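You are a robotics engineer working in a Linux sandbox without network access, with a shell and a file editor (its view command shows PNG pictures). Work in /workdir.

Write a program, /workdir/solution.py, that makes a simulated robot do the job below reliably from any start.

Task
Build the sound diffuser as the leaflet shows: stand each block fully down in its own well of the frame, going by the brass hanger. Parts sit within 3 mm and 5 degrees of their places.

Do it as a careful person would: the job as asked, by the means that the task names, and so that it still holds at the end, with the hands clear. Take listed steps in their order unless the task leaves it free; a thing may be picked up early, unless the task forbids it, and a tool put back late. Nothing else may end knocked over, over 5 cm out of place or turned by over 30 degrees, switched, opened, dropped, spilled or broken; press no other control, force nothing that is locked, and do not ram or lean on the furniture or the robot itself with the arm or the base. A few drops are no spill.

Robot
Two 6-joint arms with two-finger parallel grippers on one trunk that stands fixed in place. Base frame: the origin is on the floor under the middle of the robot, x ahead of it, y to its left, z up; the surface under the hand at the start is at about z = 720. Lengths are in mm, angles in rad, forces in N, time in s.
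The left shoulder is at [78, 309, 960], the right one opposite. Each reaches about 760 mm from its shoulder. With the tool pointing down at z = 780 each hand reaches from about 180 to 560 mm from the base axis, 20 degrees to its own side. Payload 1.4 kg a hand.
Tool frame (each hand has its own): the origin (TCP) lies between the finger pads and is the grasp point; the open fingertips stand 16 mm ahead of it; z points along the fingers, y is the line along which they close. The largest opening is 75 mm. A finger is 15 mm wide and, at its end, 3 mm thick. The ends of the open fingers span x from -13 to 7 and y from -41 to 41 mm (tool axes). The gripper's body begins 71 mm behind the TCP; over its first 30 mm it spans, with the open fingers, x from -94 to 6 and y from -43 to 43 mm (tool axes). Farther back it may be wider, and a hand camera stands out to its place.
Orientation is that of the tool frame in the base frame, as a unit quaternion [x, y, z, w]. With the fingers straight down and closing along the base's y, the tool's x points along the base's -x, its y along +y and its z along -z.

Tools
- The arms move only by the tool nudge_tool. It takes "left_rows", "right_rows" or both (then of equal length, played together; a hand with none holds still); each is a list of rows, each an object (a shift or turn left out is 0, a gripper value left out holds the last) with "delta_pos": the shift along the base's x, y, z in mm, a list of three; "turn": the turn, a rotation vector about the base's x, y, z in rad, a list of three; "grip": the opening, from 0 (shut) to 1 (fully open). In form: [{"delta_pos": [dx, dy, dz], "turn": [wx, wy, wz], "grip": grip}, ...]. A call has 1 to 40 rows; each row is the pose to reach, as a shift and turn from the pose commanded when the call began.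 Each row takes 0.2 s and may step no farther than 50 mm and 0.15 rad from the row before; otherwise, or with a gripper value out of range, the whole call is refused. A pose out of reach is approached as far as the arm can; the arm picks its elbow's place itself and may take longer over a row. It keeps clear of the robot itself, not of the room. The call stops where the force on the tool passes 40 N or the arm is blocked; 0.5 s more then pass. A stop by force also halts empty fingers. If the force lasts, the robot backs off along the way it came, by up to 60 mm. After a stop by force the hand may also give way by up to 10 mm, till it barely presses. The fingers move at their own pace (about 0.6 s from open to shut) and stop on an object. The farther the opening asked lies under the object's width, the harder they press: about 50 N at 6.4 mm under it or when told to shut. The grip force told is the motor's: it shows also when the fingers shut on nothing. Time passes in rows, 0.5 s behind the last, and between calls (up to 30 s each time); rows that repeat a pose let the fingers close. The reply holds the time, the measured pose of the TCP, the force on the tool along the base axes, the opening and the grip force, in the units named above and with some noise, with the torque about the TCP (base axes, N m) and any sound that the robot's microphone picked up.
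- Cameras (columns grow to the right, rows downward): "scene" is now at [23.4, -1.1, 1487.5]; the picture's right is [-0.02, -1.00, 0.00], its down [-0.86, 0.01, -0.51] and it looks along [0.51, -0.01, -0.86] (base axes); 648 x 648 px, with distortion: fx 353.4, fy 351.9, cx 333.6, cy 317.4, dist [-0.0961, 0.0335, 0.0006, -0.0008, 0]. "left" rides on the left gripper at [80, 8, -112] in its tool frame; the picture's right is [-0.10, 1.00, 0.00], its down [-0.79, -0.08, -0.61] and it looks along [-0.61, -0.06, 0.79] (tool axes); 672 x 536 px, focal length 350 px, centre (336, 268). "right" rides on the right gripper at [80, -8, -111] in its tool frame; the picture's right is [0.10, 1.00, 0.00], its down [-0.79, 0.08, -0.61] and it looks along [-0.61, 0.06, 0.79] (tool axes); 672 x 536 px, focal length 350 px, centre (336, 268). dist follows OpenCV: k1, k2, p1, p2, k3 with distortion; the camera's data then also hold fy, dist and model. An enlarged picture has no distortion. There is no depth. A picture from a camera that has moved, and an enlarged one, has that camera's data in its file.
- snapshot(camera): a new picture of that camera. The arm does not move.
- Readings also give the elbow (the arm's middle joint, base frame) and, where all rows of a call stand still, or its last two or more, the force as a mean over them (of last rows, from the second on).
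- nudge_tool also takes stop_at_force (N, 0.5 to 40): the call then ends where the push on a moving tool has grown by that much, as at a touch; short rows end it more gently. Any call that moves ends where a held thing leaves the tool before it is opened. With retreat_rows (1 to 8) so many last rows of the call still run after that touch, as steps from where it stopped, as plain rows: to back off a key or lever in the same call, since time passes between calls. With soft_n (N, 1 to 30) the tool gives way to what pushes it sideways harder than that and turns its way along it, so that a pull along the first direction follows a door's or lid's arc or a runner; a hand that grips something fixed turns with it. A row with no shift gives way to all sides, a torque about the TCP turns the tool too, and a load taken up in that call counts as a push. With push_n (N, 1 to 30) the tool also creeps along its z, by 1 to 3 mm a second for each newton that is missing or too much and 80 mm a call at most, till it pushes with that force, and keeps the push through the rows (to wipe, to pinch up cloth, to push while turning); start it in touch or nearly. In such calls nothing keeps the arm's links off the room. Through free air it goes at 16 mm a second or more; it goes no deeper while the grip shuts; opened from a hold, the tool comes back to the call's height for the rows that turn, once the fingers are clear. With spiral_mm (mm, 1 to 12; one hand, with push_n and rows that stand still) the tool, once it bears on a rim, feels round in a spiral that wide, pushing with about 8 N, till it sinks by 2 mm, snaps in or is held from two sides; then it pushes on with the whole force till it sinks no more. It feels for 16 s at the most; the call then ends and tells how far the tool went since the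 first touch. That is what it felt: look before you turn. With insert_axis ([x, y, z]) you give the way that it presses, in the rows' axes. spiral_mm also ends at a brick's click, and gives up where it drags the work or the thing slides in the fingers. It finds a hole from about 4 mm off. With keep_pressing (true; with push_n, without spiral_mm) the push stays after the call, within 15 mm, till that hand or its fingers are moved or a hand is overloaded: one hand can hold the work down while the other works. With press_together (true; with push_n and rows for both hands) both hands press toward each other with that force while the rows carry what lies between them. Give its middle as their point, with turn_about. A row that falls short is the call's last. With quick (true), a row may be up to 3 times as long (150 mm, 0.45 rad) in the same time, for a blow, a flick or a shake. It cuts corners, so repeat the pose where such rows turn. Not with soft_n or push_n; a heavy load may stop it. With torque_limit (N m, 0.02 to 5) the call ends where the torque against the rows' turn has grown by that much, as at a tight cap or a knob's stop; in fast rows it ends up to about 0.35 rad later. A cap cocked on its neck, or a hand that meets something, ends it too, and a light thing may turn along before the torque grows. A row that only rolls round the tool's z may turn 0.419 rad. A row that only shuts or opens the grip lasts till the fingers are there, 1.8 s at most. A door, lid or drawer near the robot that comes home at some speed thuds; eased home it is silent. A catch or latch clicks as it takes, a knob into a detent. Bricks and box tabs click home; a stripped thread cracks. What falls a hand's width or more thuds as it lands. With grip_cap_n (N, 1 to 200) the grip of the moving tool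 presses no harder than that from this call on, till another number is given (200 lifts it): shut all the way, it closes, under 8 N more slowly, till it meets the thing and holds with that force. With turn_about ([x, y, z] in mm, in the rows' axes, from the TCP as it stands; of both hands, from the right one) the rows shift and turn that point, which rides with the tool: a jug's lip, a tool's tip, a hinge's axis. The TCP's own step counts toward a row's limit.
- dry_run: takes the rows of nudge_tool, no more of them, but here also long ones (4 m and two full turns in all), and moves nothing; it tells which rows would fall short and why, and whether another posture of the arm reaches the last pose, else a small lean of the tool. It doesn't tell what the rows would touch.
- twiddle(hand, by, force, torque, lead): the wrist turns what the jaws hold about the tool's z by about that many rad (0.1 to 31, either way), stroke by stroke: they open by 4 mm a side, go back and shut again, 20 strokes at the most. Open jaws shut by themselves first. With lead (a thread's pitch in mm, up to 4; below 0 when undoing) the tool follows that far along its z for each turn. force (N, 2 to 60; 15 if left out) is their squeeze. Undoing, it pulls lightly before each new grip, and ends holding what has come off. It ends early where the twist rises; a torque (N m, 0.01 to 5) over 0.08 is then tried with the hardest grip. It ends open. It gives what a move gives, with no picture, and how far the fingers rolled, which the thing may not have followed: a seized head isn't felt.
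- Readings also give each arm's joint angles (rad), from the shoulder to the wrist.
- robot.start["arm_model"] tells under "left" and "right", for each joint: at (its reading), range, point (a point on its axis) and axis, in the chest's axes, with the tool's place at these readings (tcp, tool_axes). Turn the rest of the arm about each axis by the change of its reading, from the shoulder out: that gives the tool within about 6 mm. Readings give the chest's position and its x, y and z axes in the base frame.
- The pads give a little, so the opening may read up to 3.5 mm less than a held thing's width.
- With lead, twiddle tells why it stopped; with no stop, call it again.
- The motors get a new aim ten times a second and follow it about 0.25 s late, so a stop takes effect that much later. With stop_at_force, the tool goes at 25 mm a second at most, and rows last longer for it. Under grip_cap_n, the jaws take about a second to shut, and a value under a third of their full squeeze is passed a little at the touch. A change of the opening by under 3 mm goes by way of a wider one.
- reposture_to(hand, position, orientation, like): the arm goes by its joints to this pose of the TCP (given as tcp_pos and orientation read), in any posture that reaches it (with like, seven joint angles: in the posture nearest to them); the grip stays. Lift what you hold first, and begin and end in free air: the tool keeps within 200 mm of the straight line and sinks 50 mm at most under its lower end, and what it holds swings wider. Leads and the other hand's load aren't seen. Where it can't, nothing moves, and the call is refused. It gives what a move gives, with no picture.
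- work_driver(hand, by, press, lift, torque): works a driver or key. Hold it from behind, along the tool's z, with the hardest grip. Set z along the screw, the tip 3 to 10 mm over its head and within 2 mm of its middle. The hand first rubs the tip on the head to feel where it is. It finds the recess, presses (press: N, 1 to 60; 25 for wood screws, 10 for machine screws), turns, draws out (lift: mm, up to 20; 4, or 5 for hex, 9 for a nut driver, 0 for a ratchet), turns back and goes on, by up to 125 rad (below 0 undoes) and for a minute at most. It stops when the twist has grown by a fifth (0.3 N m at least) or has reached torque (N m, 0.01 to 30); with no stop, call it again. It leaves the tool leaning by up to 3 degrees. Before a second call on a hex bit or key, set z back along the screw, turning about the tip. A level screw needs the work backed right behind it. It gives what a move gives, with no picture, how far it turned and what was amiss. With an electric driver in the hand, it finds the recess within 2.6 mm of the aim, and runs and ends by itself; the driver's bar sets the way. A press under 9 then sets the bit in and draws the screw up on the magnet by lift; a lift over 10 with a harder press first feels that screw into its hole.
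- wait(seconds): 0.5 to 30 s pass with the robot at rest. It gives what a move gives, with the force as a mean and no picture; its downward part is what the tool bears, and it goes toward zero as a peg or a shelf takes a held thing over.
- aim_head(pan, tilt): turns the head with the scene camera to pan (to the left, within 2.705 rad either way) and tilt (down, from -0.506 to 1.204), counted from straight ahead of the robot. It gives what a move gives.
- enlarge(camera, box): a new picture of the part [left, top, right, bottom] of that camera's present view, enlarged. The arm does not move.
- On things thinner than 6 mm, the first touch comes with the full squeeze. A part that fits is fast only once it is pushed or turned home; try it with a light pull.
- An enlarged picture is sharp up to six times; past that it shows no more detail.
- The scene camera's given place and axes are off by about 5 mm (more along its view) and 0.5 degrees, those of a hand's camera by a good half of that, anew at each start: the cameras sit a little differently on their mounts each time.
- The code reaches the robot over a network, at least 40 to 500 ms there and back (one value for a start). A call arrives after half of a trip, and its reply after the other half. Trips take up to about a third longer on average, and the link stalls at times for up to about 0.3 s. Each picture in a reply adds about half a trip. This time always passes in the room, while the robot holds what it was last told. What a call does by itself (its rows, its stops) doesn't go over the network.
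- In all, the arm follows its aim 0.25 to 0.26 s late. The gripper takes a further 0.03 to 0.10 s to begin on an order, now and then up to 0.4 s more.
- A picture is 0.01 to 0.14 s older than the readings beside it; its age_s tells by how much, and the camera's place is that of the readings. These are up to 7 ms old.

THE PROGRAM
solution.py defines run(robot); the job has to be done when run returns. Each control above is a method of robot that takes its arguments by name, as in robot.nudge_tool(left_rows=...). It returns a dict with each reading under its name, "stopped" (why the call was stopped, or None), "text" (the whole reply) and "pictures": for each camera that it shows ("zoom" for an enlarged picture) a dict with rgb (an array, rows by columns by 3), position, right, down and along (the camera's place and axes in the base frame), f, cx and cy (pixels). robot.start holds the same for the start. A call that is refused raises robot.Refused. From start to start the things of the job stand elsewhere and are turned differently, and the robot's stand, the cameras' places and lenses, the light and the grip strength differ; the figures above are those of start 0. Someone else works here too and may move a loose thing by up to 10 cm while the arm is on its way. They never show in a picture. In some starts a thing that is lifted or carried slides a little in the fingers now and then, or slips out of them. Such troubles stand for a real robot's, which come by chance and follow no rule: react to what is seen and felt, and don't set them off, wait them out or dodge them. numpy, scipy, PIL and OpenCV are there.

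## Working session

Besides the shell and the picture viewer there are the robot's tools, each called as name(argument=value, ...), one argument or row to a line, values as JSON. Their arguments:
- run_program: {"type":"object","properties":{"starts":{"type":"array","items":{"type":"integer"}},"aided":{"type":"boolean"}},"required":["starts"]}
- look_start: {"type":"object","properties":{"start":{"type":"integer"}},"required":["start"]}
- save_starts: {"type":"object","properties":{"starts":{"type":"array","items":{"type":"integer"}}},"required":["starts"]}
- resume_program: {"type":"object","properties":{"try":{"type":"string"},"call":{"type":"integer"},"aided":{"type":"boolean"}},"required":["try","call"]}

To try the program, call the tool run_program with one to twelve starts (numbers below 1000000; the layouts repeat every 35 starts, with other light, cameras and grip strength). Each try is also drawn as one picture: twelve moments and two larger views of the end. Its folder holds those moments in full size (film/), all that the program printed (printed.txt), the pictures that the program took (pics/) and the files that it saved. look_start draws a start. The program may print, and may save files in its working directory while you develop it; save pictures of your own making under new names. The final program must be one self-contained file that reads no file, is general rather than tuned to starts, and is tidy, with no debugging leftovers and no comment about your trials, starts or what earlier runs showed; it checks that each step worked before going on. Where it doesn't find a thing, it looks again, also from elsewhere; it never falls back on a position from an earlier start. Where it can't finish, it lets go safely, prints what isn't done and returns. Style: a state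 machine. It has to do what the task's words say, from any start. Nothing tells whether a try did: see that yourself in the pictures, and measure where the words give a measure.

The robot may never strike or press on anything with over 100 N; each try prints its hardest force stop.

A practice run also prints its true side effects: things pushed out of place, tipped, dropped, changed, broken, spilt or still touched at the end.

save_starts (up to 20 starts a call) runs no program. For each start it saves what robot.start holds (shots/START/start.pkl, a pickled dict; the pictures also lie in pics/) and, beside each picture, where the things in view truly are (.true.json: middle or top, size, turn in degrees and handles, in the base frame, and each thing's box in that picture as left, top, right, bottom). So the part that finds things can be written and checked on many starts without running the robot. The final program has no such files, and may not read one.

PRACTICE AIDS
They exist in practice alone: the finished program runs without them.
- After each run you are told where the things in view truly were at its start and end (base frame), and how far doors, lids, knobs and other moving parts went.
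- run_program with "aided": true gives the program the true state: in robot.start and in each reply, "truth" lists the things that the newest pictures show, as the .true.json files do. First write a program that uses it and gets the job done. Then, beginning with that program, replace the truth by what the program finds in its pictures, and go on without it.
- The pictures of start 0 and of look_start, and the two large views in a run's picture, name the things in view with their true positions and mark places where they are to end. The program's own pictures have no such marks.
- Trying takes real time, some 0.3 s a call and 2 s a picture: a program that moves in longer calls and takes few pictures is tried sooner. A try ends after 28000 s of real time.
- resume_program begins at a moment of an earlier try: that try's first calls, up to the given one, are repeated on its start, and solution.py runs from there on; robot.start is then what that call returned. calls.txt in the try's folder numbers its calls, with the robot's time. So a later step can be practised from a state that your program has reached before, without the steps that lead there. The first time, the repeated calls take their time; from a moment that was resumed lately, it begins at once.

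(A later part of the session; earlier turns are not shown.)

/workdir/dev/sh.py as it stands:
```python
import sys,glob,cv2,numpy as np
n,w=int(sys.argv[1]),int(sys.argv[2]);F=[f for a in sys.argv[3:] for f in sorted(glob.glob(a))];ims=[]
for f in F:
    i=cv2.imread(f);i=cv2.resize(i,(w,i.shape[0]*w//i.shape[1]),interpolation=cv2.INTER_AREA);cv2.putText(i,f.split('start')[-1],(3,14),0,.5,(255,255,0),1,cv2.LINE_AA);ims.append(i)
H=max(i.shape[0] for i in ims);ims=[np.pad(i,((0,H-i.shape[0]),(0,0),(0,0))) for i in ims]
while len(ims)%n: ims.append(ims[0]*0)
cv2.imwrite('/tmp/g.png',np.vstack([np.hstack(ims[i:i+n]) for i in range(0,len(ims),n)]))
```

```bash
cd /workdir; cat src/f_arm.py
```

```text
# ---------------------------------------------------------------- moving and looking

class ToolError:
    """What the hand camera has taught about how far the tool truly lies from its reading (a Kalman filter)."""

    PASSING = 9  # so many of the first parts stand for play, and last only while the arm keeps its place

    def __init__(self, linkage, reading):
        self.linkage = linkage
        count = self.basis(reading).shape[1]
        self.mean, self.covariance = np.zeros(count), np.eye(count)

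    def basis(self, reading):
        """The twist of the tool for one standard deviation of each source of error."""
        angles, points, axes = self.linkage.solve(reading)
        joints, tcp = self.linkage.jacobian(reading) * DEG, reading[:3, 3]
        return np.hstack([
            joints * (0.16, 0.13, 0.13, 0.13, 0.1, 0.1), twists(tcp, 0.7 * np.eye(3)),
            joints * (0.5, 0.5, 0.5, 2.6, 1.6, 2.8),
            joints * 0.25 * (angles - (0, 0.6, 1.3, 1.0, 1.57, 0)),
            joints[:, 1:4] * 0.3 * length((points[4] - points[1:4])[:, :2]) / 400,
            twists(points[0], 6 * np.eye(3), (0.5 * DEG * X, 0.5 * DEG * Y)),
            twists(tcp, (*unit(np.diff(points[1:5], axis=0)), 1.6 * axes[1])),
            twists(tcp, 0.7 * reading[:3, :3].T, 0.25 * DEG * reading[:3, :3].T)])

    def true_pose(self, reading):
        return motions((self.basis(reading) @ self.mean)[None], reading[:3, 3])[0] @ reading

    def reading_for(self, true_pose):
        reading = true_pose
        for _ in range(3):
            reading = true_pose @ inverse(self.true_pose(reading)) @ reading
        return reading

    def freedom(self, reading):
        basis = self.basis(reading)
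        return np.linalg.cholesky(basis @ self.covariance @ basis.T)

    def learn(self, reading, state, covariance):
        """Takes over the outcome of a fit that was made with this freedom."""
        gain = np.linalg.solve(self.freedom(reading), self.basis(reading) @ self.covariance).T
        self.mean = self.mean + gain @ state
        self.covariance = self.covariance - gain @ (np.eye(6) - covariance) @ gain.T

    def loosen(self, distance):
        keep = np.where(np.arange(len(self.mean)) < self.PASSING, 0.97 * np.exp(-distance / 150), 1)
        self.mean = keep * self.mean
        self.covariance = np.outer(keep, keep) * self.covariance + np.diag(1 - keep ** 2)


class Arm:
    """One arm with its gripper and camera. Poses given to it and taken from it are true ones, not readings."""

    def __init__(self, robot, hand):
        self.robot, self.hand = robot, hand
        self.linkage, self.gripper = Linkage(hand, robot.start), Gripper(SIDE[hand])
        self.read(robot.start)
        self.command = self.reading
        self.error = ToolError(self.linkage, self.reading)
        self.mount = inverse(self.reading) @ camera_pose(robot.start["pictures"][hand])
        self.mounts, self.cast = [], None
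        self.load, self.grasp = None, None  # the held block, and the tool's pose in that block's axes

    def read(self, reply):
        self.reading = pose(Rotation.from_quat(reply[f"{self.hand}_orientation"]).as_matrix(),
                            reply[f"{self.hand}_tcp_pos"])
        self.force = np.array(reply[f"{self.hand}_ft_force"])
        self.opening = reply[f"{self.hand}_opening"]

    @property
    def pose(self):
        return self.error.true_pose(self.reading)

    def reaches(self, tool):
        return self.linkage.room(self.error.reading_for(tool)) > 0.04

    def drawn_in(self, tool):
        """A pose brought nearer to the shoulder, if it needs that to be in reach."""
        inward = unit((self.linkage.base - tool[:3, 3]) * (1, 1, 0))
        nearer = (shifted(tool, inward * distance) for distance in range(0, 100, 5))
        return next(filter(self.reaches, nearer), tool)

    def send(self, commands, opening=None, **options):
        """Plays commanded poses as rows; gives the reason if that was stopped."""
        rows = []
        for command in commands:
            shift, turn = difference(self.command, command)
            rows.append({"delta_pos": shift.tolist(), "turn": turn.tolist()})
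            if opening is not None:
                rows[-1]["grip"] = float(np.clip(opening / FULL_OPENING, 0, 1))
        before = self.reading
        reply = self.robot.nudge_tool(**{f"{self.hand}_rows": rows}, **options)
        self.read(reply)
        note_move(self, reply, commands) #DBG
        self.error.loosen(length(difference(before, self.reading)[0]))
        if self.load:
            self.load.pose = self.pose @ inverse(self.grasp)
        if reply["stopped"]:
            way = np.concatenate([between(start, end, np.linspace(0, 1, 30))
                                  for start, end in zip([self.command, *commands], commands)])
            self.command = way[length((way - self.reading)[:, :3] * (30, 30, 30, 1)).sum(axis=1).argmin()]
        else:
            self.command = commands[-1]
        return reply["stopped"]

    def move(self, *waypoints, step=30.0, trim=0.6, **options):
        """Goes in straight lines through the waypoints; gives the reason if it was stopped.

        The arm comes to rest off its command. trim is the share of that which later moves make up for.
        """
        commands = [self.command]
        for waypoint in waypoints:
            start, end = commands[-1], self.error.reading_for(waypoint)
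            shift, turn = difference(*between(start, end, (0.45, 0.55)))
            count = int(10 * max(length(shift) / step, length(turn) / 0.11)) + 1
            commands.extend(between(start, end, np.arange(1, count + 1) / count))
        commands = commands[1:] + commands[-1:]
        for first in range(0, len(commands), 40):
            stopped = self.send(commands[first:first + 40], **options)
            if stopped:
                return stopped
        self.command = between(self.command, self.reading, [trim])[0]
        return None

    def grip(self, opening):
        self.send([self.command], opening)

    def feels_block(self):
        return abs(self.opening - BLOCK_WIDTH) < 4.5

    def take(self, block):
        self.load, self.grasp = block, inverse(block.pose) @ self.pose
        block.held, block.well = True, None

    def let_go(self, opening):
        if self.load:
            self.load.held = False
        self.load = None
        self.grip(opening)

    def picture(self, points=None):
        """A picture from the hand camera, enlarged around the points if any are given."""
        if points is None:
            data = self.robot.snapshot(camera=self.hand)["pictures"][self.hand]
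        else:
            lens = self.robot.start["pictures"][self.hand]
            data = enlarged(self.robot, self.hand, lens, to_local(self.pose @ self.mount, points))
        picture = Picture(data, self.cast)
        picture.pose = self.pose @ self.mount
        hulls = [to_world(self.pose, hull) for hull in self.gripper.hulls(self.opening, camera=False)]
        picture.block_out(hulls, picture.focal / 100)
        return picture

    def look(self, scene, subject, points=None):
        """Corrects the tool's pose, its load's and the things' by a new picture, above all the subject's.

        Gives the picture and, for each thing in it, how well it is borne out.
        """
        picture, things = self.picture(points), scene.things
        standing = [thing for thing in things if thing is not self.load]
        if self.load:
            self.find_load(picture, things)
        tool = [picture] + [self.load] * bool(self.load), self.error.freedom(self.reading)
        rough = Fit([picture], things, [tool, scene.freedom_of(subject)])
        rough.search(picture, standing, 1.6)
        found = rough.state
        rough.reset()
        others = [scene.freedom_of(thing) for thing in standing if thing is not subject]
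        fit = Fit([picture], things, [tool, scene.freedom_of(subject), *others])
        fit.set(np.r_[found, fit.state[len(found):]])
        fit.refine((9, 6, 4, 3, 2), standing)
        checks = {thing: agreement([picture], thing, things) for thing in things}
        if sum(checks[thing][1] for thing in standing if checks[thing][0] > 0.55) >= 25:
            self.error.learn(self.reading, fit.state[:6], fit.covariance[:6, :6])
        else:
            fit.reset()
        note_look(self, scene, subject, picture, fit, checks) #DBG
        return picture, {thing: share for thing, (share, count) in checks.items() if count >= 15}

    def find_load(self, picture, things):
        """Finds how the held block sits between the fingers, also when it has slid."""
        axes = self.pose[:3, :3].T
        slide = twists(self.pose[:3, 3], axes * [[2], [0.7], [2]], axes * [[0.7], [2.5], [0.7]] * DEG)
        start, best = self.load.pose, (self.load.pose, 0.3)
        for scale in (1, (4, 1, 4, 1, 5, 1)):
            self.load.pose = start
            fit = Fit([picture], things, [([self.load], slide * scale)])
            fit.search(picture, [self.load])
            fit.refine((9, 6, 4, 3), [self.load])
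            share = agreement([picture], self.load, things)[0]
            if share > best[1] + 0.05:
                best = self.load.pose, share
            if share > 0.8:
                break
        self.load.pose = best[0]
        self.take(self.load)

    def calibrate_camera(self):
        """Learns the camera's colour cast, and its place from where it sees the open fingers."""
        picture = Picture(self.robot.snapshot(camera=self.hand)["pictures"][self.hand])
        self.cast = picture.cast
        mount = find_mount(picture, self.mount, self.opening)
        if mount is not None:
            self.mounts.append(mount[:3, 3])
            self.mount = pose(mount[:3, :3], np.median(self.mounts, axis=0))


def enlarged(robot, camera, lens, points):
    """The data of an enlarged picture that holds some points, given in the camera's axes."""
    matrix = np.array([[lens["f"], 0, lens["cx"]], [0, lens.get("fy", lens["f"]), lens["cy"]], [0, 0, 1]])
    rays = np.clip(points / np.maximum(points[:, 2:], 1e-3), -1.5, 1.5)
    pixels = cv2.projectPoints(np.c_[rays[:, :2], np.ones(len(rays))], np.zeros(3), np.zeros(3), matrix,
                               np.array(lens.get("dist", np.zeros(5))))[0][:, 0]
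    size = np.array(lens["rgb"].shape[1::-1])
    low, high = np.clip([pixels.min(axis=0), pixels.max(axis=0)], 0, size)
    half = size / 2 * np.clip(((high - low) / size).max(), 1 / 6, 1)
    middle = np.clip((low + high) / 2, half, size - half)
    return robot.enlarge(camera=camera, box=np.r_[middle - half, middle + half].tolist())["pictures"]["zoom"]


class Head:
    """The head camera."""

    FOCAL = 1000.0

    def __init__(self, robot):
        self.robot = robot
        self.correction = np.eye(4)
        self.aim(-0.1)

    def aim(self, pan):
        self.robot.aim_head(pan=pan, tilt=0.98)
        self.lens = self.robot.snapshot(camera="scene")["pictures"]["scene"]

    def overview(self):
        """A sharp picture of the table, joined from three enlarged parts."""
        corners = grid((-0.31, 0.31), (-0.31, 0.31), [1])
        tiles = [enlarged(self.robot, "scene", self.lens, corners + across * X) for across in (-0.5, 0, 0.5)]
        picture = Picture(joined(tiles, self.FOCAL))
        picture.pose = picture.pose @ self.correction
        return picture

    def calibrate(self, picture, scene):
        """Corrects the camera's height and tilt by the known sizes of the things."""
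        camera = twists(picture.centre, [10 * Z], (0.5 * DEG * X, 0.5 * DEG * Y))
        things = [([thing], thing.freedom(15, 2 * DEG, 3 * (thing is not scene.frame))) for thing in scene.things]
        given = picture.pose
        Fit([picture], scene.things, [([picture], camera), *things]).refine((3, 2, 2))
        self.correction = self.correction @ inverse(given) @ picture.pose
        note("head", d6(given, picture.pose)) #DBG
```

```bash
cd /workdir; cat src/g_plan.py
```

```text
# ---------------------------------------------------------------- planning

SAFE_LEVEL = TABLE_Z + 135  # above everything that stands on the table or in the frame
RELEASE_OPENING = BLOCK_WIDTH + 9
SYMMETRIES = np.array([turn @ pose(turned(flip * X)) for flip in (0, np.pi) for turn in QUARTER_TURNS])


def clearance(tools, points, obstacles, enough=30.0):
    """For each tool pose, the least distance from some points of the tool to the obstacles."""
    placed = at_each(tools, points)
    gaps = np.full(placed.shape[:2], enough)
    for box in obstacles:
        reach = length(box.half) + enough
        near = placed[..., 2] < box.top() + enough
        for axis in (0, 1):
            near &= np.abs(placed[..., axis] - box.centre[axis]) < reach
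        gaps[near] = np.minimum(gaps[near], box.distance(placed[near]))
    return gaps.min(axis=1)


def shortfall(values, wanted, least):
    """A cost that grows from 0 to 1 as values fall from wanted to least, and is endless below that."""
    return np.where(values < least, np.inf, np.maximum(wanted - values, 0) / (wanted - least))


def bulk(arm):
    """Points on the hand and on what it holds, in tool axes."""
    points = arm.gripper.points(arm.opening if arm.load else FULL_OPENING)
    return np.r_[points, to_local(arm.pose, arm.load.surface(12))] if arm.load else points


def raised(arm, tool, level):
    """A tool pose, lifted until no part of the hand or its load is below a level."""
    return shifted(tool, max(0.0, level - to_world(tool, bulk(arm))[:, 2].min()) * Z)


def route(arm, goal, obstacles, lowest):
    """Waypoints up, across and down to a goal, no higher than the obstacles call for."""
    for level in np.arange(lowest, SAFE_LEVEL + 100, 8):
        ends = [arm.drawn_in(raised(arm, tool, level)) for tool in (arm.pose, goal)]
        if clearance(between(*ends, np.linspace(0, 1, 40)), bulk(arm), obstacles).min() > 20:
            break
    return [*ends, goal]


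def viewpoint(arm, point, swing=0.0):
    """A high tool pose whose camera faces a point, from the shoulder's side or swung round the point."""
    offset = point - arm.linkage.base
    heading = np.arctan2(offset[1], offset[0]) + swing
    for back in range(70, 600, 15):
        lean = np.clip(np.arctan2(back + 110, 280) - 38 * DEG, 0, 30 * DEG)
        position = point * (1, 1, 0) - back * turned(heading * Z) @ X + (SAFE_LEVEL + 55) * Z
        tool = pose(tool_axes(heading, lean), position)
        if arm.linkage.room(tool) > 0.15 and 220 < position[0] < 600:
            return tool
    return None


def grasps_of(block):
    """Tool poses, in a block's axes, that take it near its upper end or in its middle, with their costs."""
    depths = sorted({5.0, 8.0, 13.0, 20.0, block.half[2]})
    leans, depths, offsets = grid(np.arange(-90, 90, 5) * DEG, depths, (-9, 0, 9)).T
    tools = np.array([pose(tool_axes(0, lean), (offset, 0, block.half[2] - depth))
                      for lean, depth, offset in zip(leans, depths, offsets)])
    return tools, 1.2 * ((np.minimum(depths, 32) - 20) / 15) ** 2 + 0.08 * np.abs(offsets)


class Berth:
    """A pose in which a block stands or could stand, with the best way for each arm and grasp to serve it."""

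    def __init__(self, block, place, obstacles, well=None):
        self.box, self.obstacles, self.well = Box(place, 2 * block.half), obstacles, well

    def serve(self, arm, grasps, slack=0.0):
        """For each grasp: the cost, the block's pose, and how far above that the fingers have to let go."""
        places = self.box.pose @ SYMMETRIES
        tools = places[:, None] @ grasps
        above = tools + np.outer(np.r_[Z, 0], (0, 0, 0, 70))
        room = np.minimum(arm.linkage.room(tools), arm.linkage.room(above))
        costs = 2 * shortfall(room, 0.24, 0.1 - 0.02 * slack) ** 2
        leans = np.arcsin(np.clip(-tools[..., 2, 0], -1, 1)) / DEG
        costs += ((leans - 12) / 36) ** 2 + bool(self.well) * (np.maximum(leans - 42, 0) / 10) ** 2
        costs += 0.15 * arm.linkage.angles(tools)[..., 5] ** 2
        costs[(tools[..., 2, 2] > -0.2) | (np.abs(tools[..., 2, 1]) > 0.72)] = np.inf
        drops, usable = np.zeros(costs.shape), np.isfinite(costs)
        crowding, drops[usable] = self.crowding(arm.gripper, tools[usable], slack)
        costs[usable] += crowding
        best, each = costs.argmin(axis=0), np.arange(len(grasps))
        return costs[best, each], places[best], drops[best, each]

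    def crowding(self, gripper, tools, slack):
        """The cost of what is near the hand at each tool pose, and the height from which the block must drop."""
        fingers = gripper.fingers(RELEASE_OPENING if self.well else BLOCK_WIDTH)
        gaps, drops = clearance(tools, fingers, self.obstacles), np.zeros(len(tools))
        if self.well:
            tools = tools.copy()
            for _ in range(6):
                tight = gaps < 1.5
                drops[tight] += 2
                tools[tight, 2, 3] += 2
                gaps[tight] = clearance(tools[tight], fingers, self.obstacles, 2.0)
            costs = 0.6 * shortfall(-drops, 0, -8 - slack)
        else:
            costs = 3 * shortfall(gaps, 18, 4.5 - slack) ** 2
            costs += shortfall(at_each(tools, fingers)[..., 2].min(axis=1), TABLE_Z + TRAY_RIM + 4, self.box.bottom() + 3)
        floor = at_each(tools, gripper.body)[..., 2].min(axis=1) - TABLE_Z - TRAY_RIM + 4
        body_gaps = np.minimum(clearance(tools, gripper.body, self.obstacles), floor)
        return costs + 2 * shortfall(body_gaps, 22, 6 - slack) ** 2, drops

    def is_free(self):
        """Whether the block can come down into this place."""
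        column = np.array([shifted(self.box.pose, height * Z) for height in (0, 40, 80)])
        loose = [thing for thing in self.obstacles if isinstance(thing, Block) and not thing.well]
        return clearance(column, to_local(self.box.pose, self.box.surface(10)), loose).min() > 3


class Transfer:
    """One arm takes a block with a grasp (the tool's pose in the block's axes) from one pose to another."""

    def __init__(self, arm, block, grasp, source, target, well, drop, cost):
        self.arm, self.block, self.grasp, self.source, self.target = arm, block, grasp, source, target
        self.well, self.drop, self.cost = well, drop, cost


class Planner:
    """Finds the next transfer for a block: into its well if it can be, or else by way of the bare table."""

    EXTRA_TRANSFER = 2.5

    def __init__(self, arms, scene, block, bare_spots):
        self.arms, self.scene, self.block = arms, scene, block
        self.obstacles = [thing for thing in scene.things if thing is not block]
        self.grasps, self.grasp_costs = grasps_of(block)
        self.source = Berth(block, block.pose, self.obstacles)
        self.bare_spots, self.served = bare_spots, {}

    def serve(self, berth, arm):
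        if (berth, arm) not in self.served:
            self.served[berth, arm] = berth.serve(arm, self.grasps)
        return self.served[berth, arm]

    def link(self, source, target):
        """The best transfer between two berths, if there is one."""
        holder = next((arm for arm in self.arms if arm.load is self.block), None)
        if holder and source is self.source:
            (cost,), (place,), (drop,) = target.serve(holder, holder.grasp[None], slack=2.0)
            usable = np.isfinite(cost) and holder.reaches(place @ holder.grasp)
            return Transfer(holder, self.block, holder.grasp, None, place, target.well, drop, cost) if usable else None
        found = []
        for arm in self.arms:
            take_costs, sources, _ = self.serve(source, arm)
            if np.isinf(take_costs).all():
                continue
            put_costs, targets, drops = self.serve(target, arm)
            costs = take_costs + put_costs + self.grasp_costs
            for k in np.argsort(costs)[:min(30, np.isfinite(costs).sum())]:
                if all(arm.reaches(shifted(place @ self.grasps[k], lift * Z))
                       for place in (sources[k], targets[k]) for lift in (0, 50)):
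                    found.append(Transfer(arm, self.block, self.grasps[k], sources[k], targets[k], target.well,
                                          drops[k], costs[k]))
                    break
        return cheapest(found)

    def spots(self, near, count):
        """Some roomy places on the bare table, well apart and as near to a point as may be."""
        spots = self.bare_spots
        room = np.min([thing.distance(spots + 20 * Z) for thing in self.obstacles], axis=0)
        costs = length((spots - near)[:, :2]) + 150 * shortfall(room, 110, 58)
        for _ in range(count):
            if np.isinf(costs).all():
                return
            spot = spots[costs.argmin()]
            costs[length(spots - spot) < 70] = np.inf
            yield spot

    def resting(self, spot, rotation):
        place = pose(rotation, spot + np.abs(rotation[2]) @ self.block.half * Z)
        return Berth(self.block, place, self.obstacles)

    def standing(self, near, count):
        return [self.resting(spot, turned(yaw * DEG * Z)) for spot in self.spots(near, count) for yaw in (0, 45)]

    def by_way_of(self, berth, onward):
        """The transfer to a berth from which one of the onward berths can be served, at the cost of both."""
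        first = self.link(self.source, berth)
        second = first and cheapest(self.link(berth, target) for target in onward)
        if second:
            first.cost += second.cost + self.EXTRA_TRANSFER
        return second and first

    def to_place(self, place):
        berth = None if place is None else Berth(self.block, place, self.obstacles)
        return self.link(self.source, berth) if berth and berth.is_free() else None

    def to_well(self, well):
        seat = Berth(self.block, self.scene.frame.seat(well, self.block.colour), self.obstacles, well)
        if not seat.is_free():
            return None
        direct = self.link(self.source, seat)
        if self.block.held or direct and direct.cost < 2 + self.EXTRA_TRANSFER:
            return direct
        if all(np.isinf(self.serve(seat, arm)[0]).all() for arm in self.arms):
            return None
        relays = [self.by_way_of(berth, [seat]) for berth in self.standing(np.array([350, 0, TABLE_Z]), 3)]
        return cheapest([direct, *relays]) or (self.stand_up() if self.block.tilt() > 30 * DEG else None)

    def stand_up(self):
        """Stands a lying block on the table, or else lays it where an arm can do so."""
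        upright, turned_round = [], []
        for arm in self.arms:
            for spot in self.spots(arm.linkage.base + (250, -130 * arm.linkage.side, 0), 2):
                offset = spot - arm.linkage.base
                outward = turned(np.arctan2(offset[1], offset[0]) * Z)
                # A squat block may be let go on its edge: it settles on its end.
                leans = (0, 20 * DEG) if self.block.half[2] < self.block.half[0] else (0,)
                berths = [self.resting(spot, outward @ turned(lean * Y)) for lean in leans]
                upright += [self.link(self.source, berth) for berth in berths]
                turned_round.append(self.by_way_of(self.resting(spot, outward @ turned(90 * DEG * Y)), berths))
        return cheapest(upright + turned_round)

    def aside(self):
        """Takes the block to a place where it is in nobody's way."""
        berths = [berth for arm in self.arms for berth in self.standing(arm.linkage.base + 240 * X, 2)]
        moves = [self.link(self.source, berth) for berth in berths if length(berth.box.centre - self.block.centre) > 60]
        return cheapest(moves) or (self.stand_up() if self.block.tilt() > 30 * DEG else None)

    def press(self):
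        """The arm and the tool pose with which the fingertips best touch the middle of the block's top."""
        tips = pose(position=(-2, 0, -FINGER[0, 0]))
        touches = np.array([pose(tool_axes(0, lean * DEG), self.block.half[2] * Z) @ tips for lean in range(0, 65, 5)])
        berth = Berth(self.block, self.block.pose, self.obstacles, self.block.well)
        best = np.inf, None, None
        for arm in self.arms:
            costs, places, drops = berth.serve(arm, touches)
            for cost, tool in zip(costs[drops == 0], (places @ touches)[drops == 0]):
                if cost < best[0] and arm.reaches(tool):
                    best = cost, arm, tool
        return best[1:]


def cheapest(transfers):
    return min(filter(None, transfers), key=lambda transfer: transfer.cost, default=None)
```

```bash
cd /workdir; cat src/z_job.py; cat dev/debug.py dev/build.py
```

```text
# ---------------------------------------------------------------- the job

PARKED = {"left": pose(TOOL_DOWN, (300, 500, 960)), "right": pose(TOOL_DOWN, (270, -560, 960))}
GUARD_FORCE = 16.0
MOST_SURVEYS = 60

State = enum.Enum("State", "CLEAR SURVEY SEARCH CHOOSE CALIBRATE APPROACH GRASP CARRY INSERT SET_DOWN RELEASE "
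                           "RECOVER PRESS GIVE_UP DONE")


class Job:
    """The state machine. Each state is the method of its name, and gives the next state."""

    def __init__(self, robot):
        self.robot = robot
        self.arms = [Arm(robot, hand) for hand in SIDE]
        self.head = Head(robot)
        self.scene = Scene()
        self.plan = None  # the colour for each well
        self.hanger_found = False
        self.bare_spots = None
        self.transfer = None
        self.surveys = 0
        self.searched_for = None
        self.presses = dict.fromkeys(WELLS, 0)

    def run(self):
        state = State.CLEAR
        while state is not State.DONE:
            note_state(self, state) #DBG
            try:
                state = getattr(self, state.name.lower())()
            except self.robot.Refused as refusal:
                print(f"The robot refused a call: {refusal}")
                self.surveys += 5
                if state is State.GIVE_UP:
                    return
                state = State.CLEAR if self.surveys < MOST_SURVEYS else State.GIVE_UP

    # -------- what there is to do

    @property
    def arm(self):
        return self.transfer.arm

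    @property
    def block(self):
        return self.transfer.block

    def holder(self):
        return next((arm for arm in self.arms if arm.load), None)

    def planner(self, block):
        return Planner(self.arms, self.scene, block, self.bare_spots)

    def open_wells(self):
        """The wells that lack their block, in the leaflet's order and, within a step, from the back."""
        right = [block.well for block in self.scene.seated if block.colour == self.plan[block.well]]
        return sorted(set(WELLS) - set(right),
                      key=lambda well: (BLOCK_HEIGHT[self.plan[well]], -self.scene.frame.mouth(well)[0, 3]))

    def proud_blocks(self):
        return [block for block in self.scene.seated if self.scene.height_in_well(block) > 2.0]

    def unknown(self):
        """The names of the things that have not been found."""
        if not self.scene.frame:
            return ["frame"]
        return (["leaflet's plan"] * (not self.plan) + ["hanger"] * (not self.hanger_found)
                + [f"{colour} block" for colour in self.scene.missing()])

    def read_directions(self, picture):
        """Takes from a picture what is still unknown of the leaflet's plan and of the hanger's side."""
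        self.plan = self.plan or read_plan(picture)
        if not self.hanger_found:
            brass = self.scene.hanger_signs(picture)[:, 1]
            note("hanger", brass) #DBG
            if brass.max() > 0.3 + np.sort(brass)[-2]:
                self.hanger_found = True
                self.scene.frame.pose = self.scene.frame.pose @ QUARTER_TURNS[brass.argmax()]
                for block in self.scene.seated:
                    block.well = self.scene.frame.well_of(block)

    def travel(self, arm, goal):
        """Takes a hand to a pose by a way that passes over everything."""
        return arm.move(*route(arm, goal, [], SAFE_LEVEL), step=40)

    # -------- states

    def clear(self):
        """Takes the hands up and out of the head camera's view."""
        for arm in self.arms:
            for _ in range(3):
                if length(difference(arm.pose, PARKED[arm.hand])[0]) > 30:
                    self.travel(arm, PARKED[arm.hand])
            if arm.load and not arm.feels_block():
                arm.let_go(FULL_OPENING)
        return State.SURVEY

    def survey(self):
        """Finds everything afresh with the head camera."""
        self.surveys += 1
        if self.surveys > MOST_SURVEYS:
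            return State.GIVE_UP
        picture, scene = self.head.overview(), self.scene
        before = scene.frame and scene.frame.pose
        scene.find_frame(picture)
        if scene.frame:
            scene.find_blocks(picture)
            if before is None:
                self.head.calibrate(picture, scene)
            elif length(difference(before, scene.frame.pose)[1]) > 20 * DEG:
                self.hanger_found = False
            self.read_directions(picture)
        self.bare_spots = bare_spots(picture)
        note_survey(self, picture) #DBG
        if not self.unknown():
            self.searched_for = None
        return State.SEARCH if self.unknown() not in ([], self.searched_for) else State.CHOOSE

    def search(self):
        """Looks with the hand cameras, from several sides, for what the head camera doesn't show."""
        left, right = self.arms
        middle = self.scene.frame.centre if self.scene.frame else WORK_AREA.centre
        views = [(right, middle + 70 * X, 45), (right, middle, 0), (right, (520, -350, TABLE_Z), 0),
                 (right, (300, -450, TABLE_Z), 0), (left, middle + 70 * X, -35), (left, (560, 150, TABLE_Z), -30),
                 (left, (330, 400, TABLE_Z), 0), (left, (300, 0, TABLE_Z), 0)]
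        for arm, point, swing in views:
            tool = viewpoint(arm, np.array(point), swing * DEG)
            if tool is None or arm.load or not self.unknown():
                continue
            if arm is left:
                self.travel(right, PARKED["right"])
            self.learn_arm(arm)
            self.travel(arm, tool)
            if self.scene.frame or self.scene.find_frame(arm.picture()):
                picture, _ = arm.look(self.scene, self.scene.frame)
                self.scene.add_blocks(picture)
                self.read_directions(picture)
        self.searched_for = self.unknown()
        return State.CLEAR

    def choose(self):
        """Decides on the next transfer."""
        if not (self.plan and self.hanger_found):
            return State.GIVE_UP
        if self.holder():
            return State.CARRY
        if any(self.presses[block.well] < 3 for block in self.proud_blocks()):
            return State.PRESS
        wells = self.open_wells()
        if not wells:
            return State.GIVE_UP if self.proud_blocks() else State.DONE
        colour = self.plan[wells[0]]
        free = [block for block in self.scene.blocks if not block.well or block.well in wells]
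        due = [self.planner(block) for block in free if block.colour == colour]
        options = itertools.chain(
            (cheapest(planner.to_well(well) for planner in due)
             for well in wells if self.plan[well] == colour and not self.scene.block_in(well)),
            (self.planner(block).aside() for block in self.in_the_way(free, colour)))
        self.transfer = next(filter(None, options), None)
        if not self.transfer:
            return State.GIVE_UP
        note("plan", desc(self.transfer)) #DBG
        self.block.pose = self.transfer.source
        return State.APPROACH if self.arm.cast is not None else State.CALIBRATE

    def in_the_way(self, blocks, colour):
        """The blocks that lie on or near the frame, or near a block of some colour, the nearest first."""
        wanted = [self.scene.frame] + [block for block in blocks if block.colour == colour]
        gaps = {block: min(thing.distance(block.foot()) for thing in wanted if thing is not block) for block in blocks}
        return sorted((block for block in blocks if gaps[block] < 110), key=gaps.get)

    def calibrate(self):
        """Before an arm's first transfer: learns how it is off its readings, then plans again with that."""
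        self.learn_arm(self.arm)
        return State.CHOOSE

    def learn_arm(self, arm):
        if arm.cast is not None:
            return
        arm.grip(FULL_OPENING)
        things = sorted(self.scene.things, key=lambda thing: length(thing.centre - arm.linkage.base))
        points = [np.mean([thing.centre for thing in things[:3]], axis=0), self.scene.frame.centre] if things else []
        for point, swing in zip([*points, WORK_AREA.centre], (0, -15, 25)):
            tool = viewpoint(arm, point, swing * DEG * arm.linkage.side)
            if tool is not None:
                self.travel(arm, tool)
                arm.calibrate_camera()
                if self.scene.frame:
                    arm.look(self.scene, self.scene.frame)
        self.travel(arm, PARKED[arm.hand])

    def is_unchanged(self, shares):
        """Whether a look shows the block to be taken, and its neighbours, where the transfer expects them."""
        shift, turn = difference(self.transfer.source, self.block.pose)
        near = [share for thing, share in shares.items() if thing.distance(self.block.centre) < 180]
        return shares.get(self.block, 0) > 0.45 and min(near) > 0.15 and length(shift) < 15 and length(turn) < 12 * DEG

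    def approach(self):
        """Brings the open fingers just over the block, looking on the way whether it is still there."""
        arm, block, grasp = self.arm, self.block, self.transfer.grasp
        obstacles = [thing for thing in self.scene.things if thing is not block]
        tool = block.pose @ grasp
        over = raised(arm, tool, SAFE_LEVEL - 10)
        back = tool[:3, 2] * (1, 1, 0) * (over - tool)[2, 3] * 0.7
        arm.grip(FULL_OPENING)
        if self.travel(arm, arm.drawn_in(shifted(over, -back))) or not self.is_unchanged(arm.look(self.scene, block)[1]):
            return State.CLEAR
        gap = clearance((block.pose @ grasp)[None], arm.gripper.fingers(BLOCK_WIDTH), obstacles)[0]
        spare = np.clip(gap / 2, 3.5, 12)
        waypoints = route(arm, raised(arm, block.pose @ grasp, block.top() + 10), obstacles, block.top() + 30)
        for _ in range(4):
            if arm.move(*waypoints, step=15, trim=0.8, opening=BLOCK_WIDTH + 2 * spare):
                break
            if not self.is_unchanged(arm.look(self.scene, block)[1]):
                break
            shift, turn = difference(arm.pose, block.pose @ grasp)
            if abs(shift @ arm.pose[:3, 1]) < 0.4 * spare and length(shift[:2]) < 6 and length(turn) < 3 * DEG:
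                return State.GRASP
            hover = raised(arm, block.pose @ grasp, block.top() + 10)
            waypoints = [shifted(hover, 10 * Z), hover]
        return State.CLEAR

    def grasp(self):
        """Lowers the fingers around the block, shuts them and lifts it a little."""
        arm, block = self.arm, self.block
        tool = block.pose @ self.transfer.grasp
        for _ in range(2):
            if length(difference(arm.pose, tool)[0]) > 1.8:
                arm.move(tool, step=8, trim=0.7, stop_at_force=GUARD_FORCE)
        note("at grasp", d6(tool, arm.pose)) #DBG
        if length(difference(arm.pose, tool)[0]) > 7:
            return State.CLEAR
        opening = arm.opening
        arm.grip(0)
        if not arm.feels_block():
            arm.let_go(opening)
            return State.CLEAR
        block.pose = squeezed(block.pose, arm.pose)
        arm.take(block)
        arm.move(shifted(arm.pose, 20 * Z), step=10, trim=0)
        if not arm.feels_block():
            return State.RECOVER
        arm.look(self.scene, self.scene.frame, around(block, 25))
        return State.CARRY

    def carry(self):
        """Carries the block over its well or, if it cannot go there as it is held, over the bare table."""
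        arm, block, well = self.arm, self.block, self.transfer.well
        planner = self.planner(block)
        onward = planner.to_well(well) if well else planner.to_place(self.transfer.target)
        onward = onward or planner.aside()
        if not onward:
            return State.GIVE_UP
        self.transfer = onward
        note("carry", desc(self.transfer)) #DBG
        floor = self.scene.frame.top() if onward.well else TABLE_Z + TRAY_RIM
        stopped = arm.move(*route(arm, onward.target @ arm.grasp, planner.obstacles, floor + 20)[:2], step=25)
        if not arm.feels_block():
            return State.RECOVER
        shares = arm.look(self.scene, self.scene.frame)[1]
        near = [share for thing, share in shares.items() if thing.distance(onward.target[:3, 3]) < 120]
        if stopped or min(near, default=1) < 0.15 or (onward.well and shares.get(self.scene.frame, 1) < 0.6):
            return State.CLEAR
        return State.INSERT if onward.well else State.SET_DOWN

    def over_well(self, height):
        """The tool's pose for the held block's foot at a height over its well's mouth."""
        seats = self.scene.frame.seat(self.transfer.well, self.block.colour) @ SYMMETRIES
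        seat = max(seats, key=lambda seat: np.trace(seat[:3, :3].T @ self.transfer.target[:3, :3]))
        return shifted(seat, (WELL_DEPTH + height) * Z) @ self.arm.grasp

    def foot_over_well(self):
        """Looks where the held block's foot is, in the axes of its well's mouth; None if that isn't clear."""
        mouth = self.scene.frame.mouth(self.transfer.well)
        points = np.r_[around(self.block, 5), to_world(mouth, grid((-55, 55), (-55, 55), [0]))]
        shares = self.arm.look(self.scene, self.scene.frame, points)[1]
        marks = [shares[thing] for thing in (self.scene.frame, *self.scene.seated) if thing in shares]
        if shares.get(self.block, 1) < 0.35 or max(marks, default=0) < 0.55:
            return None
        return to_local(self.scene.frame.mouth(self.transfer.well), self.block.foot())

    def insert(self):
        """Lines the block up with its well by sight, and lowers it until it is well inside."""
        arm, frame = self.arm, self.scene.frame
        mouth = frame.mouth(self.transfer.well)[:3, 3]
        gate = max(thing.top() for thing in (frame, *self.scene.seated) if thing.distance(mouth) < 50) - frame.top()
        heights = [gate + 12]
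        for attempt in range(14):
            # Coming down the same way each time makes the joints lag the same way, so that can be trimmed out.
            arm.move(*map(self.over_well, heights), step=8, trim=0.85 * (heights[-1] > 0), stop_at_force=GUARD_FORCE)
            if not arm.feels_block():
                return State.RECOVER
            foot = self.foot_over_well()
            if foot is None:
                return State.CLEAR
            if foot[2] < -4.5:
                seat = Berth(self.block, self.transfer.target, self.planner(self.block).obstacles, self.transfer.well)
                drop = seat.crowding(arm.gripper, self.over_well(-WELL_DEPTH)[None], 0)[1][0]
                arm.move(self.over_well(drop - WELL_DEPTH), step=4, trim=0, stop_at_force=GUARD_FORCE)
                return State.RELEASE
            off, askew = np.abs(foot[:2]).max(), length(difference(arm.pose, self.over_well(0))[1])
            if foot[2] > max(gate, 7):
                heights = [3] if off < 4 + 3 * (gate == 0) and askew < 4 * DEG else [gate + 22, gate + 12]
            elif heights[-1] > 0 and off < 1.3 + 0.1 * attempt and askew < 2 * DEG:
                heights = [-8]
            else:
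                heights = [13, 3]
        self.transfer.well, self.transfer.target = None, None
        return State.CARRY

    def set_down(self):
        """Lowers the block until it touches the table."""
        arm, target = self.arm, self.transfer.target
        arm.move(shifted(target, 14 * Z) @ arm.grasp, step=15, trim=0.8)
        for _ in range(2):
            if arm.feels_block() and self.block.bottom() > TABLE_Z + 4:
                arm.move(shifted(target, -4 * Z) @ arm.grasp, step=3, trim=0, stop_at_force=10)
        return State.RELEASE if arm.feels_block() else State.RECOVER

    def release(self):
        """Lets go, draws the fingers off and looks how the block stands."""
        arm, block = self.arm, self.block
        note("release", self.scene.height_in_well(block), arm.force) #DBG
        arm.let_go(RELEASE_OPENING if self.transfer.well else FULL_OPENING)
        arm.move(raised(arm, arm.pose, block.top() + 8), step=10, trim=0)
        if self.transfer.well:
            block.pose, block.well = self.scene.frame.seat(self.transfer.well, block.colour), self.transfer.well
            arm.look(self.scene, block)
        return State.CLEAR

    def recover(self):
        """The block has left the fingers: rises, and has it looked for."""
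        self.scene.blocks.remove(self.block)
        self.arm.let_go(RELEASE_OPENING)
        return State.CLEAR

    def press(self):
        """Pushes a block that stands proud of its seat down with the shut fingers."""
        block = min(self.proud_blocks(), key=lambda block: self.presses[block.well])
        self.presses[block.well] += 1
        arm, tool = self.planner(block).press()
        if arm:
            self.learn_arm(arm)
            arm.grip(8)
            self.travel(arm, shifted(tool, 20 * Z))
            relative = inverse(block.pose) @ tool
            if arm.look(self.scene, block)[1].get(block, 0) > 0.45:
                depth = self.scene.height_in_well(block) + 6
                arm.move(shifted(block.pose @ relative, -depth * Z), step=4, trim=0, stop_at_force=20)
                arm.move(shifted(arm.pose, 20 * Z), step=10, trim=0)
        return State.CLEAR

    def give_up(self):
        """Puts down what is held, takes the hands away and tells what isn't done."""
        arm = self.holder()
        if arm:
            arm.move(shifted(arm.pose, (TABLE_Z - arm.load.bottom()) * Z), step=5, trim=0, stop_at_force=12)
            arm.let_go(RELEASE_OPENING)
        if self.unknown():
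            print("Not found:", ", ".join(self.unknown()))
        if self.plan and self.hanger_found:
            undone = [self.plan[well] for well in self.open_wells()] + [block.colour for block in self.proud_blocks()]
            print("Not done: these blocks are not fully down in their wells:", ", ".join(undone))
        else:
            print("Not done: the blocks could not be given their wells.")
        self.clear()
        return State.DONE


def around(box, margin):
    """The corners of a box that is larger by a margin."""
    return Box(box.pose, 2 * (box.half + margin)).corners()


def squeezed(place, tool):
    """A block's pose once the shutting fingers have centred it and turned its faces to their pads."""
    closing = tool[:3, 1]
    face = max([*place[:3, :2].T, *-place[:3, :2].T], key=lambda normal: normal @ closing)
    centre = place[:3, 3] - closing * (closing @ (place - tool)[:3, 3])
    return pose(turned(np.cross(face, closing)) @ place[:3, :3], centre)


def run(robot):
    Job(robot).run()


import pickle,time
np.set_printoptions(precision=2,suppress=True,linewidth=170)
def draw(pic,things,k=1):
    im=cv2.resize((pic.rgb*(0.6+0.4*pic.clear[...,None])).clip(0,255).astype('uint8'),None,fx=k,fy=k,interpolation=cv2.INTER_CUBIC)
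    for t in things:
        o=in_view(pic,t,things);o=o[o.kinds!=FACE]
        if not len(o):continue
        off,st=find_edges(pic,t.colour,o,3)
        for p,a,b in zip(pic.project(o.points),off,st):
            cv2.circle(im,tuple((((p+.5)*k-.5)*16).astype(int)),20,(0,255,0) if b>.12 and abs(a)<1.5 else (255,0,255),-1,cv2.LINE_AA,4)
    return im
_N=[0]
def show(name,pic,things):
    _N[0]+=1;f='d%03d_%s.jpg'%(_N[0],name);cv2.imwrite(f,draw(pic,things)[...,::-1],[1,88]);return f
def d6(a,b):
    s,t=difference(a,b);return np.r_[s,t/DEG].round(1)
_LOG=open('log.txt','w');_T=[0.]
def note(*a):
    f=lambda x:'%.2f'%x if isinstance(x,(float,np.floating)) else str(x.round(1)) if isinstance(x,np.ndarray) else str(x)
    print('%5.0f'%_T[0],*map(f,a),file=_LOG,flush=True)
def desc(t):
    g=t.grasp;return '%s %s->%s (l%d d%.1f x%.1f dr%d c%.1f)'%(t.arm.hand,t.block.colour,t.well or t.target[:3,3].round(),round(np.arcsin(-g[2,0])/DEG),t.block.half[2]-g[2,3],g[0,3],t.drop,t.cost)
def note_state(job,state): note('==',state.name)
def note_move(arm,reply,commands):
    _T[0]=reply['time_s']
    if reply['stopped']: note('STOP',arm.hand,len(commands),reply['stopped'][:110],arm.force,arm.opening)
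    x=[l for l in reply['text'].splitlines() if not l.startswith(('left','right','chest','head','time_s','stopped'))]
    if x: note('TEXT',str(x)[:200])
def note_look(arm,scene,subject,picture,fit,checks):
    name=show('look',picture,scene.things)[:4];ex=[]
    if arm.load:
        b=arm.load;foot=to_local(scene.frame.pose,b.foot());w=np.round(foot[:2]/WELL_PITCH)
        ex=['G',arm.grasp[:3,3],np.arcsin(-arm.grasp[2,0])/DEG]
        if np.abs(w).max()<2: ex+=['foot',(b.foot()-scene.frame.mouth(w)[:3,3]),'rot',min((turn_of(b.pose[:3,:3]@(scene.frame.pose@q)[:3,:3].T)/DEG for q in SYMMETRIES),key=length)]
    elif getattr(subject,'well',0): ex=['h',scene.height_in_well(subject)]
    note(name,'f%d'%picture.focal,'s%.1f'%length(fit.state[:6]),' '.join('%s%s%d'%('*'*(t is subject or t is arm.load),t.colour[:2],100*a) for t,(a,n) in checks.items() if n>=15),*ex)
def note_survey(job,picture):
    sc=job.scene
    note(show('survey',picture,sc.things)[:4],job.unknown(),sc.frame and sc.frame.centre,len(job.bare_spots),' '.join('%s%d'%(t.colour[:2],100*agreement([picture],t,sc.things)[0])+('(%.1f)'%sc.height_in_well(t) if getattr(t,'well',0) else '') for t in sc.things))
import glob,sys,re
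# usage: build.py [final | experiment.py]
parts=[open(f).read() for f in sorted(glob.glob('/workdir/src/[a-z]_*.py'))]
s=''.join(parts)
if sys.argv[1:]==['final']: s=''.join(l for l in s.splitlines(True) if '#DBG' not in l)
else:
    s+=open('/workdir/dev/debug.py').read()
    for f in sys.argv[1:]: s+=open(f).read()
open('/workdir/solution.py','w').write(s);compile(s,'solution.py','exec');print(len(s.splitlines()),'lines')
```

```bash
cd /workdir; ls runs/010_start0 | head -20; grep -v '== ' runs/010_start0/log.txt | cut -c1-200 | grep -n -E "plan|release|survey|\[\] |STOP|TEXT|gone|found| h " | head -90
```

```text
calls.txt
d001_survey.jpg
d002_look.jpg
d003_look.jpg
d004_look.jpg
d005_look.jpg
d006_look.jpg
d007_look.jpg
d008_look.jpg
d009_look.jpg
d010_look.jpg
d011_look.jpg
d012_look.jpg
d013_look.jpg
d014_look.jpg
d015_look.jpg
d016_survey.jpg
d017_look.jpg
d018_look.jpg
d019_look.jpg
1:    3 found yellow [ 341.9 -273.5  746.8] 0.00 None 0.92
2:    3 found brown [453.3 109.  739.3] 0.00 None 0.93
3:    3 found yellow [445.7 231.4 746.8] 0.00 None 0.93
4:    3 found yellow [516.5  52.7 750. ] 0.00 None 0.95
5:    3 found brown [ 450.6 -353.9  740.9] 0.00 None 0.90
6:    3 found red [ 501.8 -280.1  769. ] 0.00 None 0.92
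7:    3 found blue [535.1 227.8 758.5] 0.00 None 0.93
8:    3 found red [588.   72.7 769.7] 0.00 None 0.94
9:    3 found blue [ 525.5 -350.8  761.4] 0.00 None 0.95
12:    3 d001 [] [ 515.4 -131.6  738. ] 836 wo99 ye97 br97 ye99 ye100 br93 re96 bl97 re98 bl100
13:    3 plan left brown->(0, 1) (l40 d8.0 x0.0 dr4 c2.8)
17:   27 plan left brown->(0, 1) (l40 d8.0 x0.0 dr4 c2.7)
30:   58 release 4.72 [-0.5 -0.2  2.2]
31:   61 d015 f350 s1.8 wo99 *br100 ye100 re96 h -0.20
32:   66 d016 [] [ 515.4 -131.6  738. ] 837 wo98 ye97 br95(-0.5) ye98 ye100 br87 re97 bl97 re98 bl98
33:   66 plan right brown->(-1, -1) (l45 d8.0 x0.0 dr4 c2.9)
37:   84 plan right brown->(-1, -1) (l45 d8.0 x0.0 dr4 c2.9)
47:  110 release 3.23 [ 0.2 -0.3  2.5]
48:  113 d027 f350 s1.3 wo98 br100 ye100 *br100 re100 re100 bl100 h 0.28
49:  117 d028 [] [ 515.4 -131.6  738. ] 836 wo97 ye96 br89(-0.2) ye98 ye100 br94(0.3) re99 bl97 re97 bl98
50:  117 plan right yellow->(1, 0) (l25 d20.0 x0.0 dr0 c0.3)
61:  147 release 0.78 [1.5 0.6 1.1]
62:  149 d037 f350 s1.2 wo100 *ye98 br87 re92 h 0.10
63:  154 d038 [] [ 515.3 -131.6  738. ] 952 wo95 ye87(-0.4) br92(-0.0) ye98 ye100 br94(0.3) re100 bl97 re97 bl100
64:  154 plan right yellow->(0, -1) (l35 d20.0 x0.0 dr0 c1.2)
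76:  190 STOP right 4 stopped in row 4 (right hand): the force on the tool changed by as much as was asked; the commanded pose now l [-6.7 -2.5  7.8] 44.20
77:  190 release 9.68 [-6.7 -2.5  7.8]
78:  194 d048 f350 s1.4 wo92 ye88 br79 *ye32 br58 re100 re100 h 2.22
79:  198 d049 [] [ 515.4 -131.6  738. ] 951 wo93 ye87(-0.2) br92(0.0) ye98 ye42(3.0) br76(0.2) re94 bl97 re98 bl100
80:  204 d050 f350 s0.7 wo95 ye91 br84 *ye39 br78 re92 re93 bl100 h 2.58
81:  209 d051 [] [ 515.3 -131.6  738. ] 952 wo93 ye85(-0.3) br92(-0.0) ye99 ye40(3.2) br78(0.1) re97 bl97 re98 bl100
82:  215 d052 f350 s0.7 wo93 ye91 br90 *ye38 br86 re92 re96 bl100 h -1.19
83:  219 d053 [] [ 515.3 -131.6  738. ] 952 wo93 ye87(-0.3) br92(0.1) ye98 ye47(-0.8) br78(0.2) re95 bl97 re98 bl100
84:  219 plan left yellow->(-1, 1) (l35 d20.0 x0.0 dr0 c0.9)
96:  250 release -0.97 [ 0.4 -1.8  0.2]
97:  253 d063 f350 s1.6 wo90 ye61 *ye100 ye38 br98 re96 re98 h 0.64
98:  258 d064 [] [ 515.4 -131.5  738. ] 1048 wo93 ye87(-0.3) br86(0.3) ye86(0.5) ye43(0.5) br76(0.7) re100 bl97 re98 bl100
99:  258 plan right blue->(1, -1) (l20 d8.0 x0.0 dr8 c1.9)
112:  295 release 6.38 [-6.7 -0.7 -0.1]
113:  298 d075 f350 s1.5 wo89 ye92 br86 ye65 re100 re100 *bl88 h 0.37
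114:  302 d076 [] [ 515.4 -131.5  738. ] 1047 wo93 ye94(-0.2) br86(0.7) ye88(-0.0) ye74(-5.7) br78(0.7) re95 bl97 re98 bl35(-0.0)
115:  302 plan left blue->[340.  10. 760.] (l15 d20.0 x0.0 dr0 c3.3)
122:  325 release -20.60 [-1.   1.3  5. ]
123:  332 d081 [] [ 515.4 -131.6  738. ] 1001 wo92 ye93(-0.2) br91(0.7) ye88(-0.0) ye76(-5.5) br76(0.6) re96 bl99 re99 bl35(-0.0)
124:  332 plan right blue->(0, 0) (l15 d13.0 x0.0 dr6 c0.7)
134:  361 release 3.26 [-6.2 -3.1 -0.6]
135:  364 d089 f350 s1.1 wo85 ye100 br80 ye94 ye24 br73 re100 *bl90 re100 bl55 h 0.97
136:  369 d090 [] [ 515.4 -131.5  738. ] 1085 wo92 ye92(-0.1) br95(0.5) ye90(-0.2) ye82(-5.6) br76(0.9) re91 bl61(0.7) re98 bl40(0.4)
137:  369 plan right red->(1, 1) (l30 d20.0 x0.0 dr0 c0.5)
146:  395 release 1.91 [-7.5 -3.9  2.6]
147:  398 d097 f350 s1.0 ye86 br93 *re95 bl60 re100 bl69 h 0.59
148:  403 d098 [] [ 515.4 -131.4  738. ] 1086 wo91 ye100(0.2) br86(0.1) ye90(0.1) ye84(-5.5) br73(0.6) re85(0.4) bl57(0.4) re98 bl40(0.3)
149:  403 plan left red->(-1, 0) (l45 d20.0 x0.0 dr0 c2.9)
163:  441 release 1.77 [-1.2  1.8  0.3]
164:  444 d110 f350 s0.8 ye91 ye51 br71 re87 *re97 bl71 h 0.48
165:  449 d111 [] [ 515.6 -131.5  738. ] 1085 wo91 ye94(0.7) br82(0.6) ye86(-0.2) ye85(-6.2) br73(0.4) re83(-0.1) bl38(0.1) re61(0.2) bl40(-0.1)
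```

```bash
cd /workdir; awk '$1>=154 && $1<=220' runs/010_start0/log.txt | cut -c1-260; cd runs/010_start0; python3 ../../dev/sh.py 3 600 d044_look.jpg d045_look.jpg d046_look.jpg d047_look.jpg d048_look.jpg d052_look.jpg
```

```text
  154 == SURVEY
  154 d038 [] [ 515.3 -131.6  738. ] 952 wo95 ye87(-0.4) br92(-0.0) ye98 ye100 br94(0.3) re100 bl97 re97 bl100
  154 == CHOOSE
  154 plan right yellow->(0, -1) (l35 d20.0 x0.0 dr0 c1.2)
  154 == APPROACH
  162 d039 f350 s0.8 wo91 ye97 br96 *ye100 bl100 re97
  165 d040 f350 s0.3 wo100 ye100 br87 *ye97 bl92 re98
  165 == GRASP
  169 at grasp [-0.7 -0.5 -2.9 -0.2 -0.1  0. ]
  172 d041 f490 s1.0 *wo100 *ye74 re100 G [ 0.2 -0.3  6.9] 35.32
  172 == CARRY
  172 carry right yellow->(0, -1) (l35 d23.1 x0.2 dr0 c0.4)
  176 d042 f350 s1.0 *wo98 ye97 br84 *ye73 re100 re93 G [-0.  -0.3  7.5] 35.09 foot [-2.7 -2.8 79.3] rot [ 0.1  0.6 -0.7]
  176 == INSERT
  178 d043 f553 s1.3 *wo98 ye100 br82 *ye67 br100 re100 G [-0.5 -0.2  7.5] 35.47 foot [ 0.5  1.1 58.2] rot [0.1 0.3 0.2]
  182 d044 f620 s0.6 *wo98 ye100 br33 *ye100 br93 re100 G [-3.1 -0.2 12.2] 45.47 foot [-4.5  0.8 -1.2] rot [0.  9.9 0.3]
  184 d045 f593 s0.6 *wo92 ye100 br49 *ye100 br83 re85 G [-3.4 -0.2 12.1] 46.02 foot [-1.4  1.8  2.3] rot [0.4 1.  0.2]
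  186 d046 f586 s0.2 *wo94 ye95 br56 *ye100 br83 re100 G [-3.5 -0.3 12. ] 46.24 foot [-0.   0.7  2.3] rot [0.2 0.1 0.1]
  188 d047 f579 s0.2 *wo93 ye95 br46 *ye100 br72 re100 G [-3.6 -0.2 11.9] 46.46 foot [-0.1  0.1 -8.5] rot [0.  0.3 0.1]
  190 STOP right 4 stopped in row 4 (right hand): the force on the tool changed by as much as was asked; the commanded pose now l [-6.7 -2.5  7.8] 44.20
  190 == RELEASE
  190 release 9.68 [-6.7 -2.5  7.8]
  194 d048 f350 s1.4 wo92 ye88 br79 *ye32 br58 re100 re100 h 2.22
  194 == CLEAR
  198 == SURVEY
  198 d049 [] [ 515.4 -131.6  738. ] 951 wo93 ye87(-0.2) br92(0.0) ye98 ye42(3.0) br76(0.2) re94 bl97 re98 bl100
  198 == CHOOSE
  198 == PRESS
  204 d050 f350 s0.7 wo95 ye91 br84 *ye39 br78 re92 re93 bl100 h 2.58
  204 == CLEAR
  209 == SURVEY
  209 d051 [] [ 515.3 -131.6  738. ] 952 wo93 ye85(-0.3) br92(-0.0) ye99 ye40(3.2) br78(0.1) re97 bl97 re98 bl100
  209 == CHOOSE
  209 == PRESS
  215 d052 f350 s0.7 wo93 ye91 br90 *ye38 br86 re92 re96 bl100 h -1.19
  215 == CLEAR
  219 == SURVEY
  219 d053 [] [ 515.3 -131.6  738. ] 952 wo93 ye87(-0.3) br92(0.1) ye98 ye47(-0.8) br78(0.2) re95 bl97 re98 bl100
  219 == CHOOSE
  219 plan left yellow->(-1, 1) (l35 d20.0 x0.0 dr0 c0.9)
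  219 == APPROACH
```

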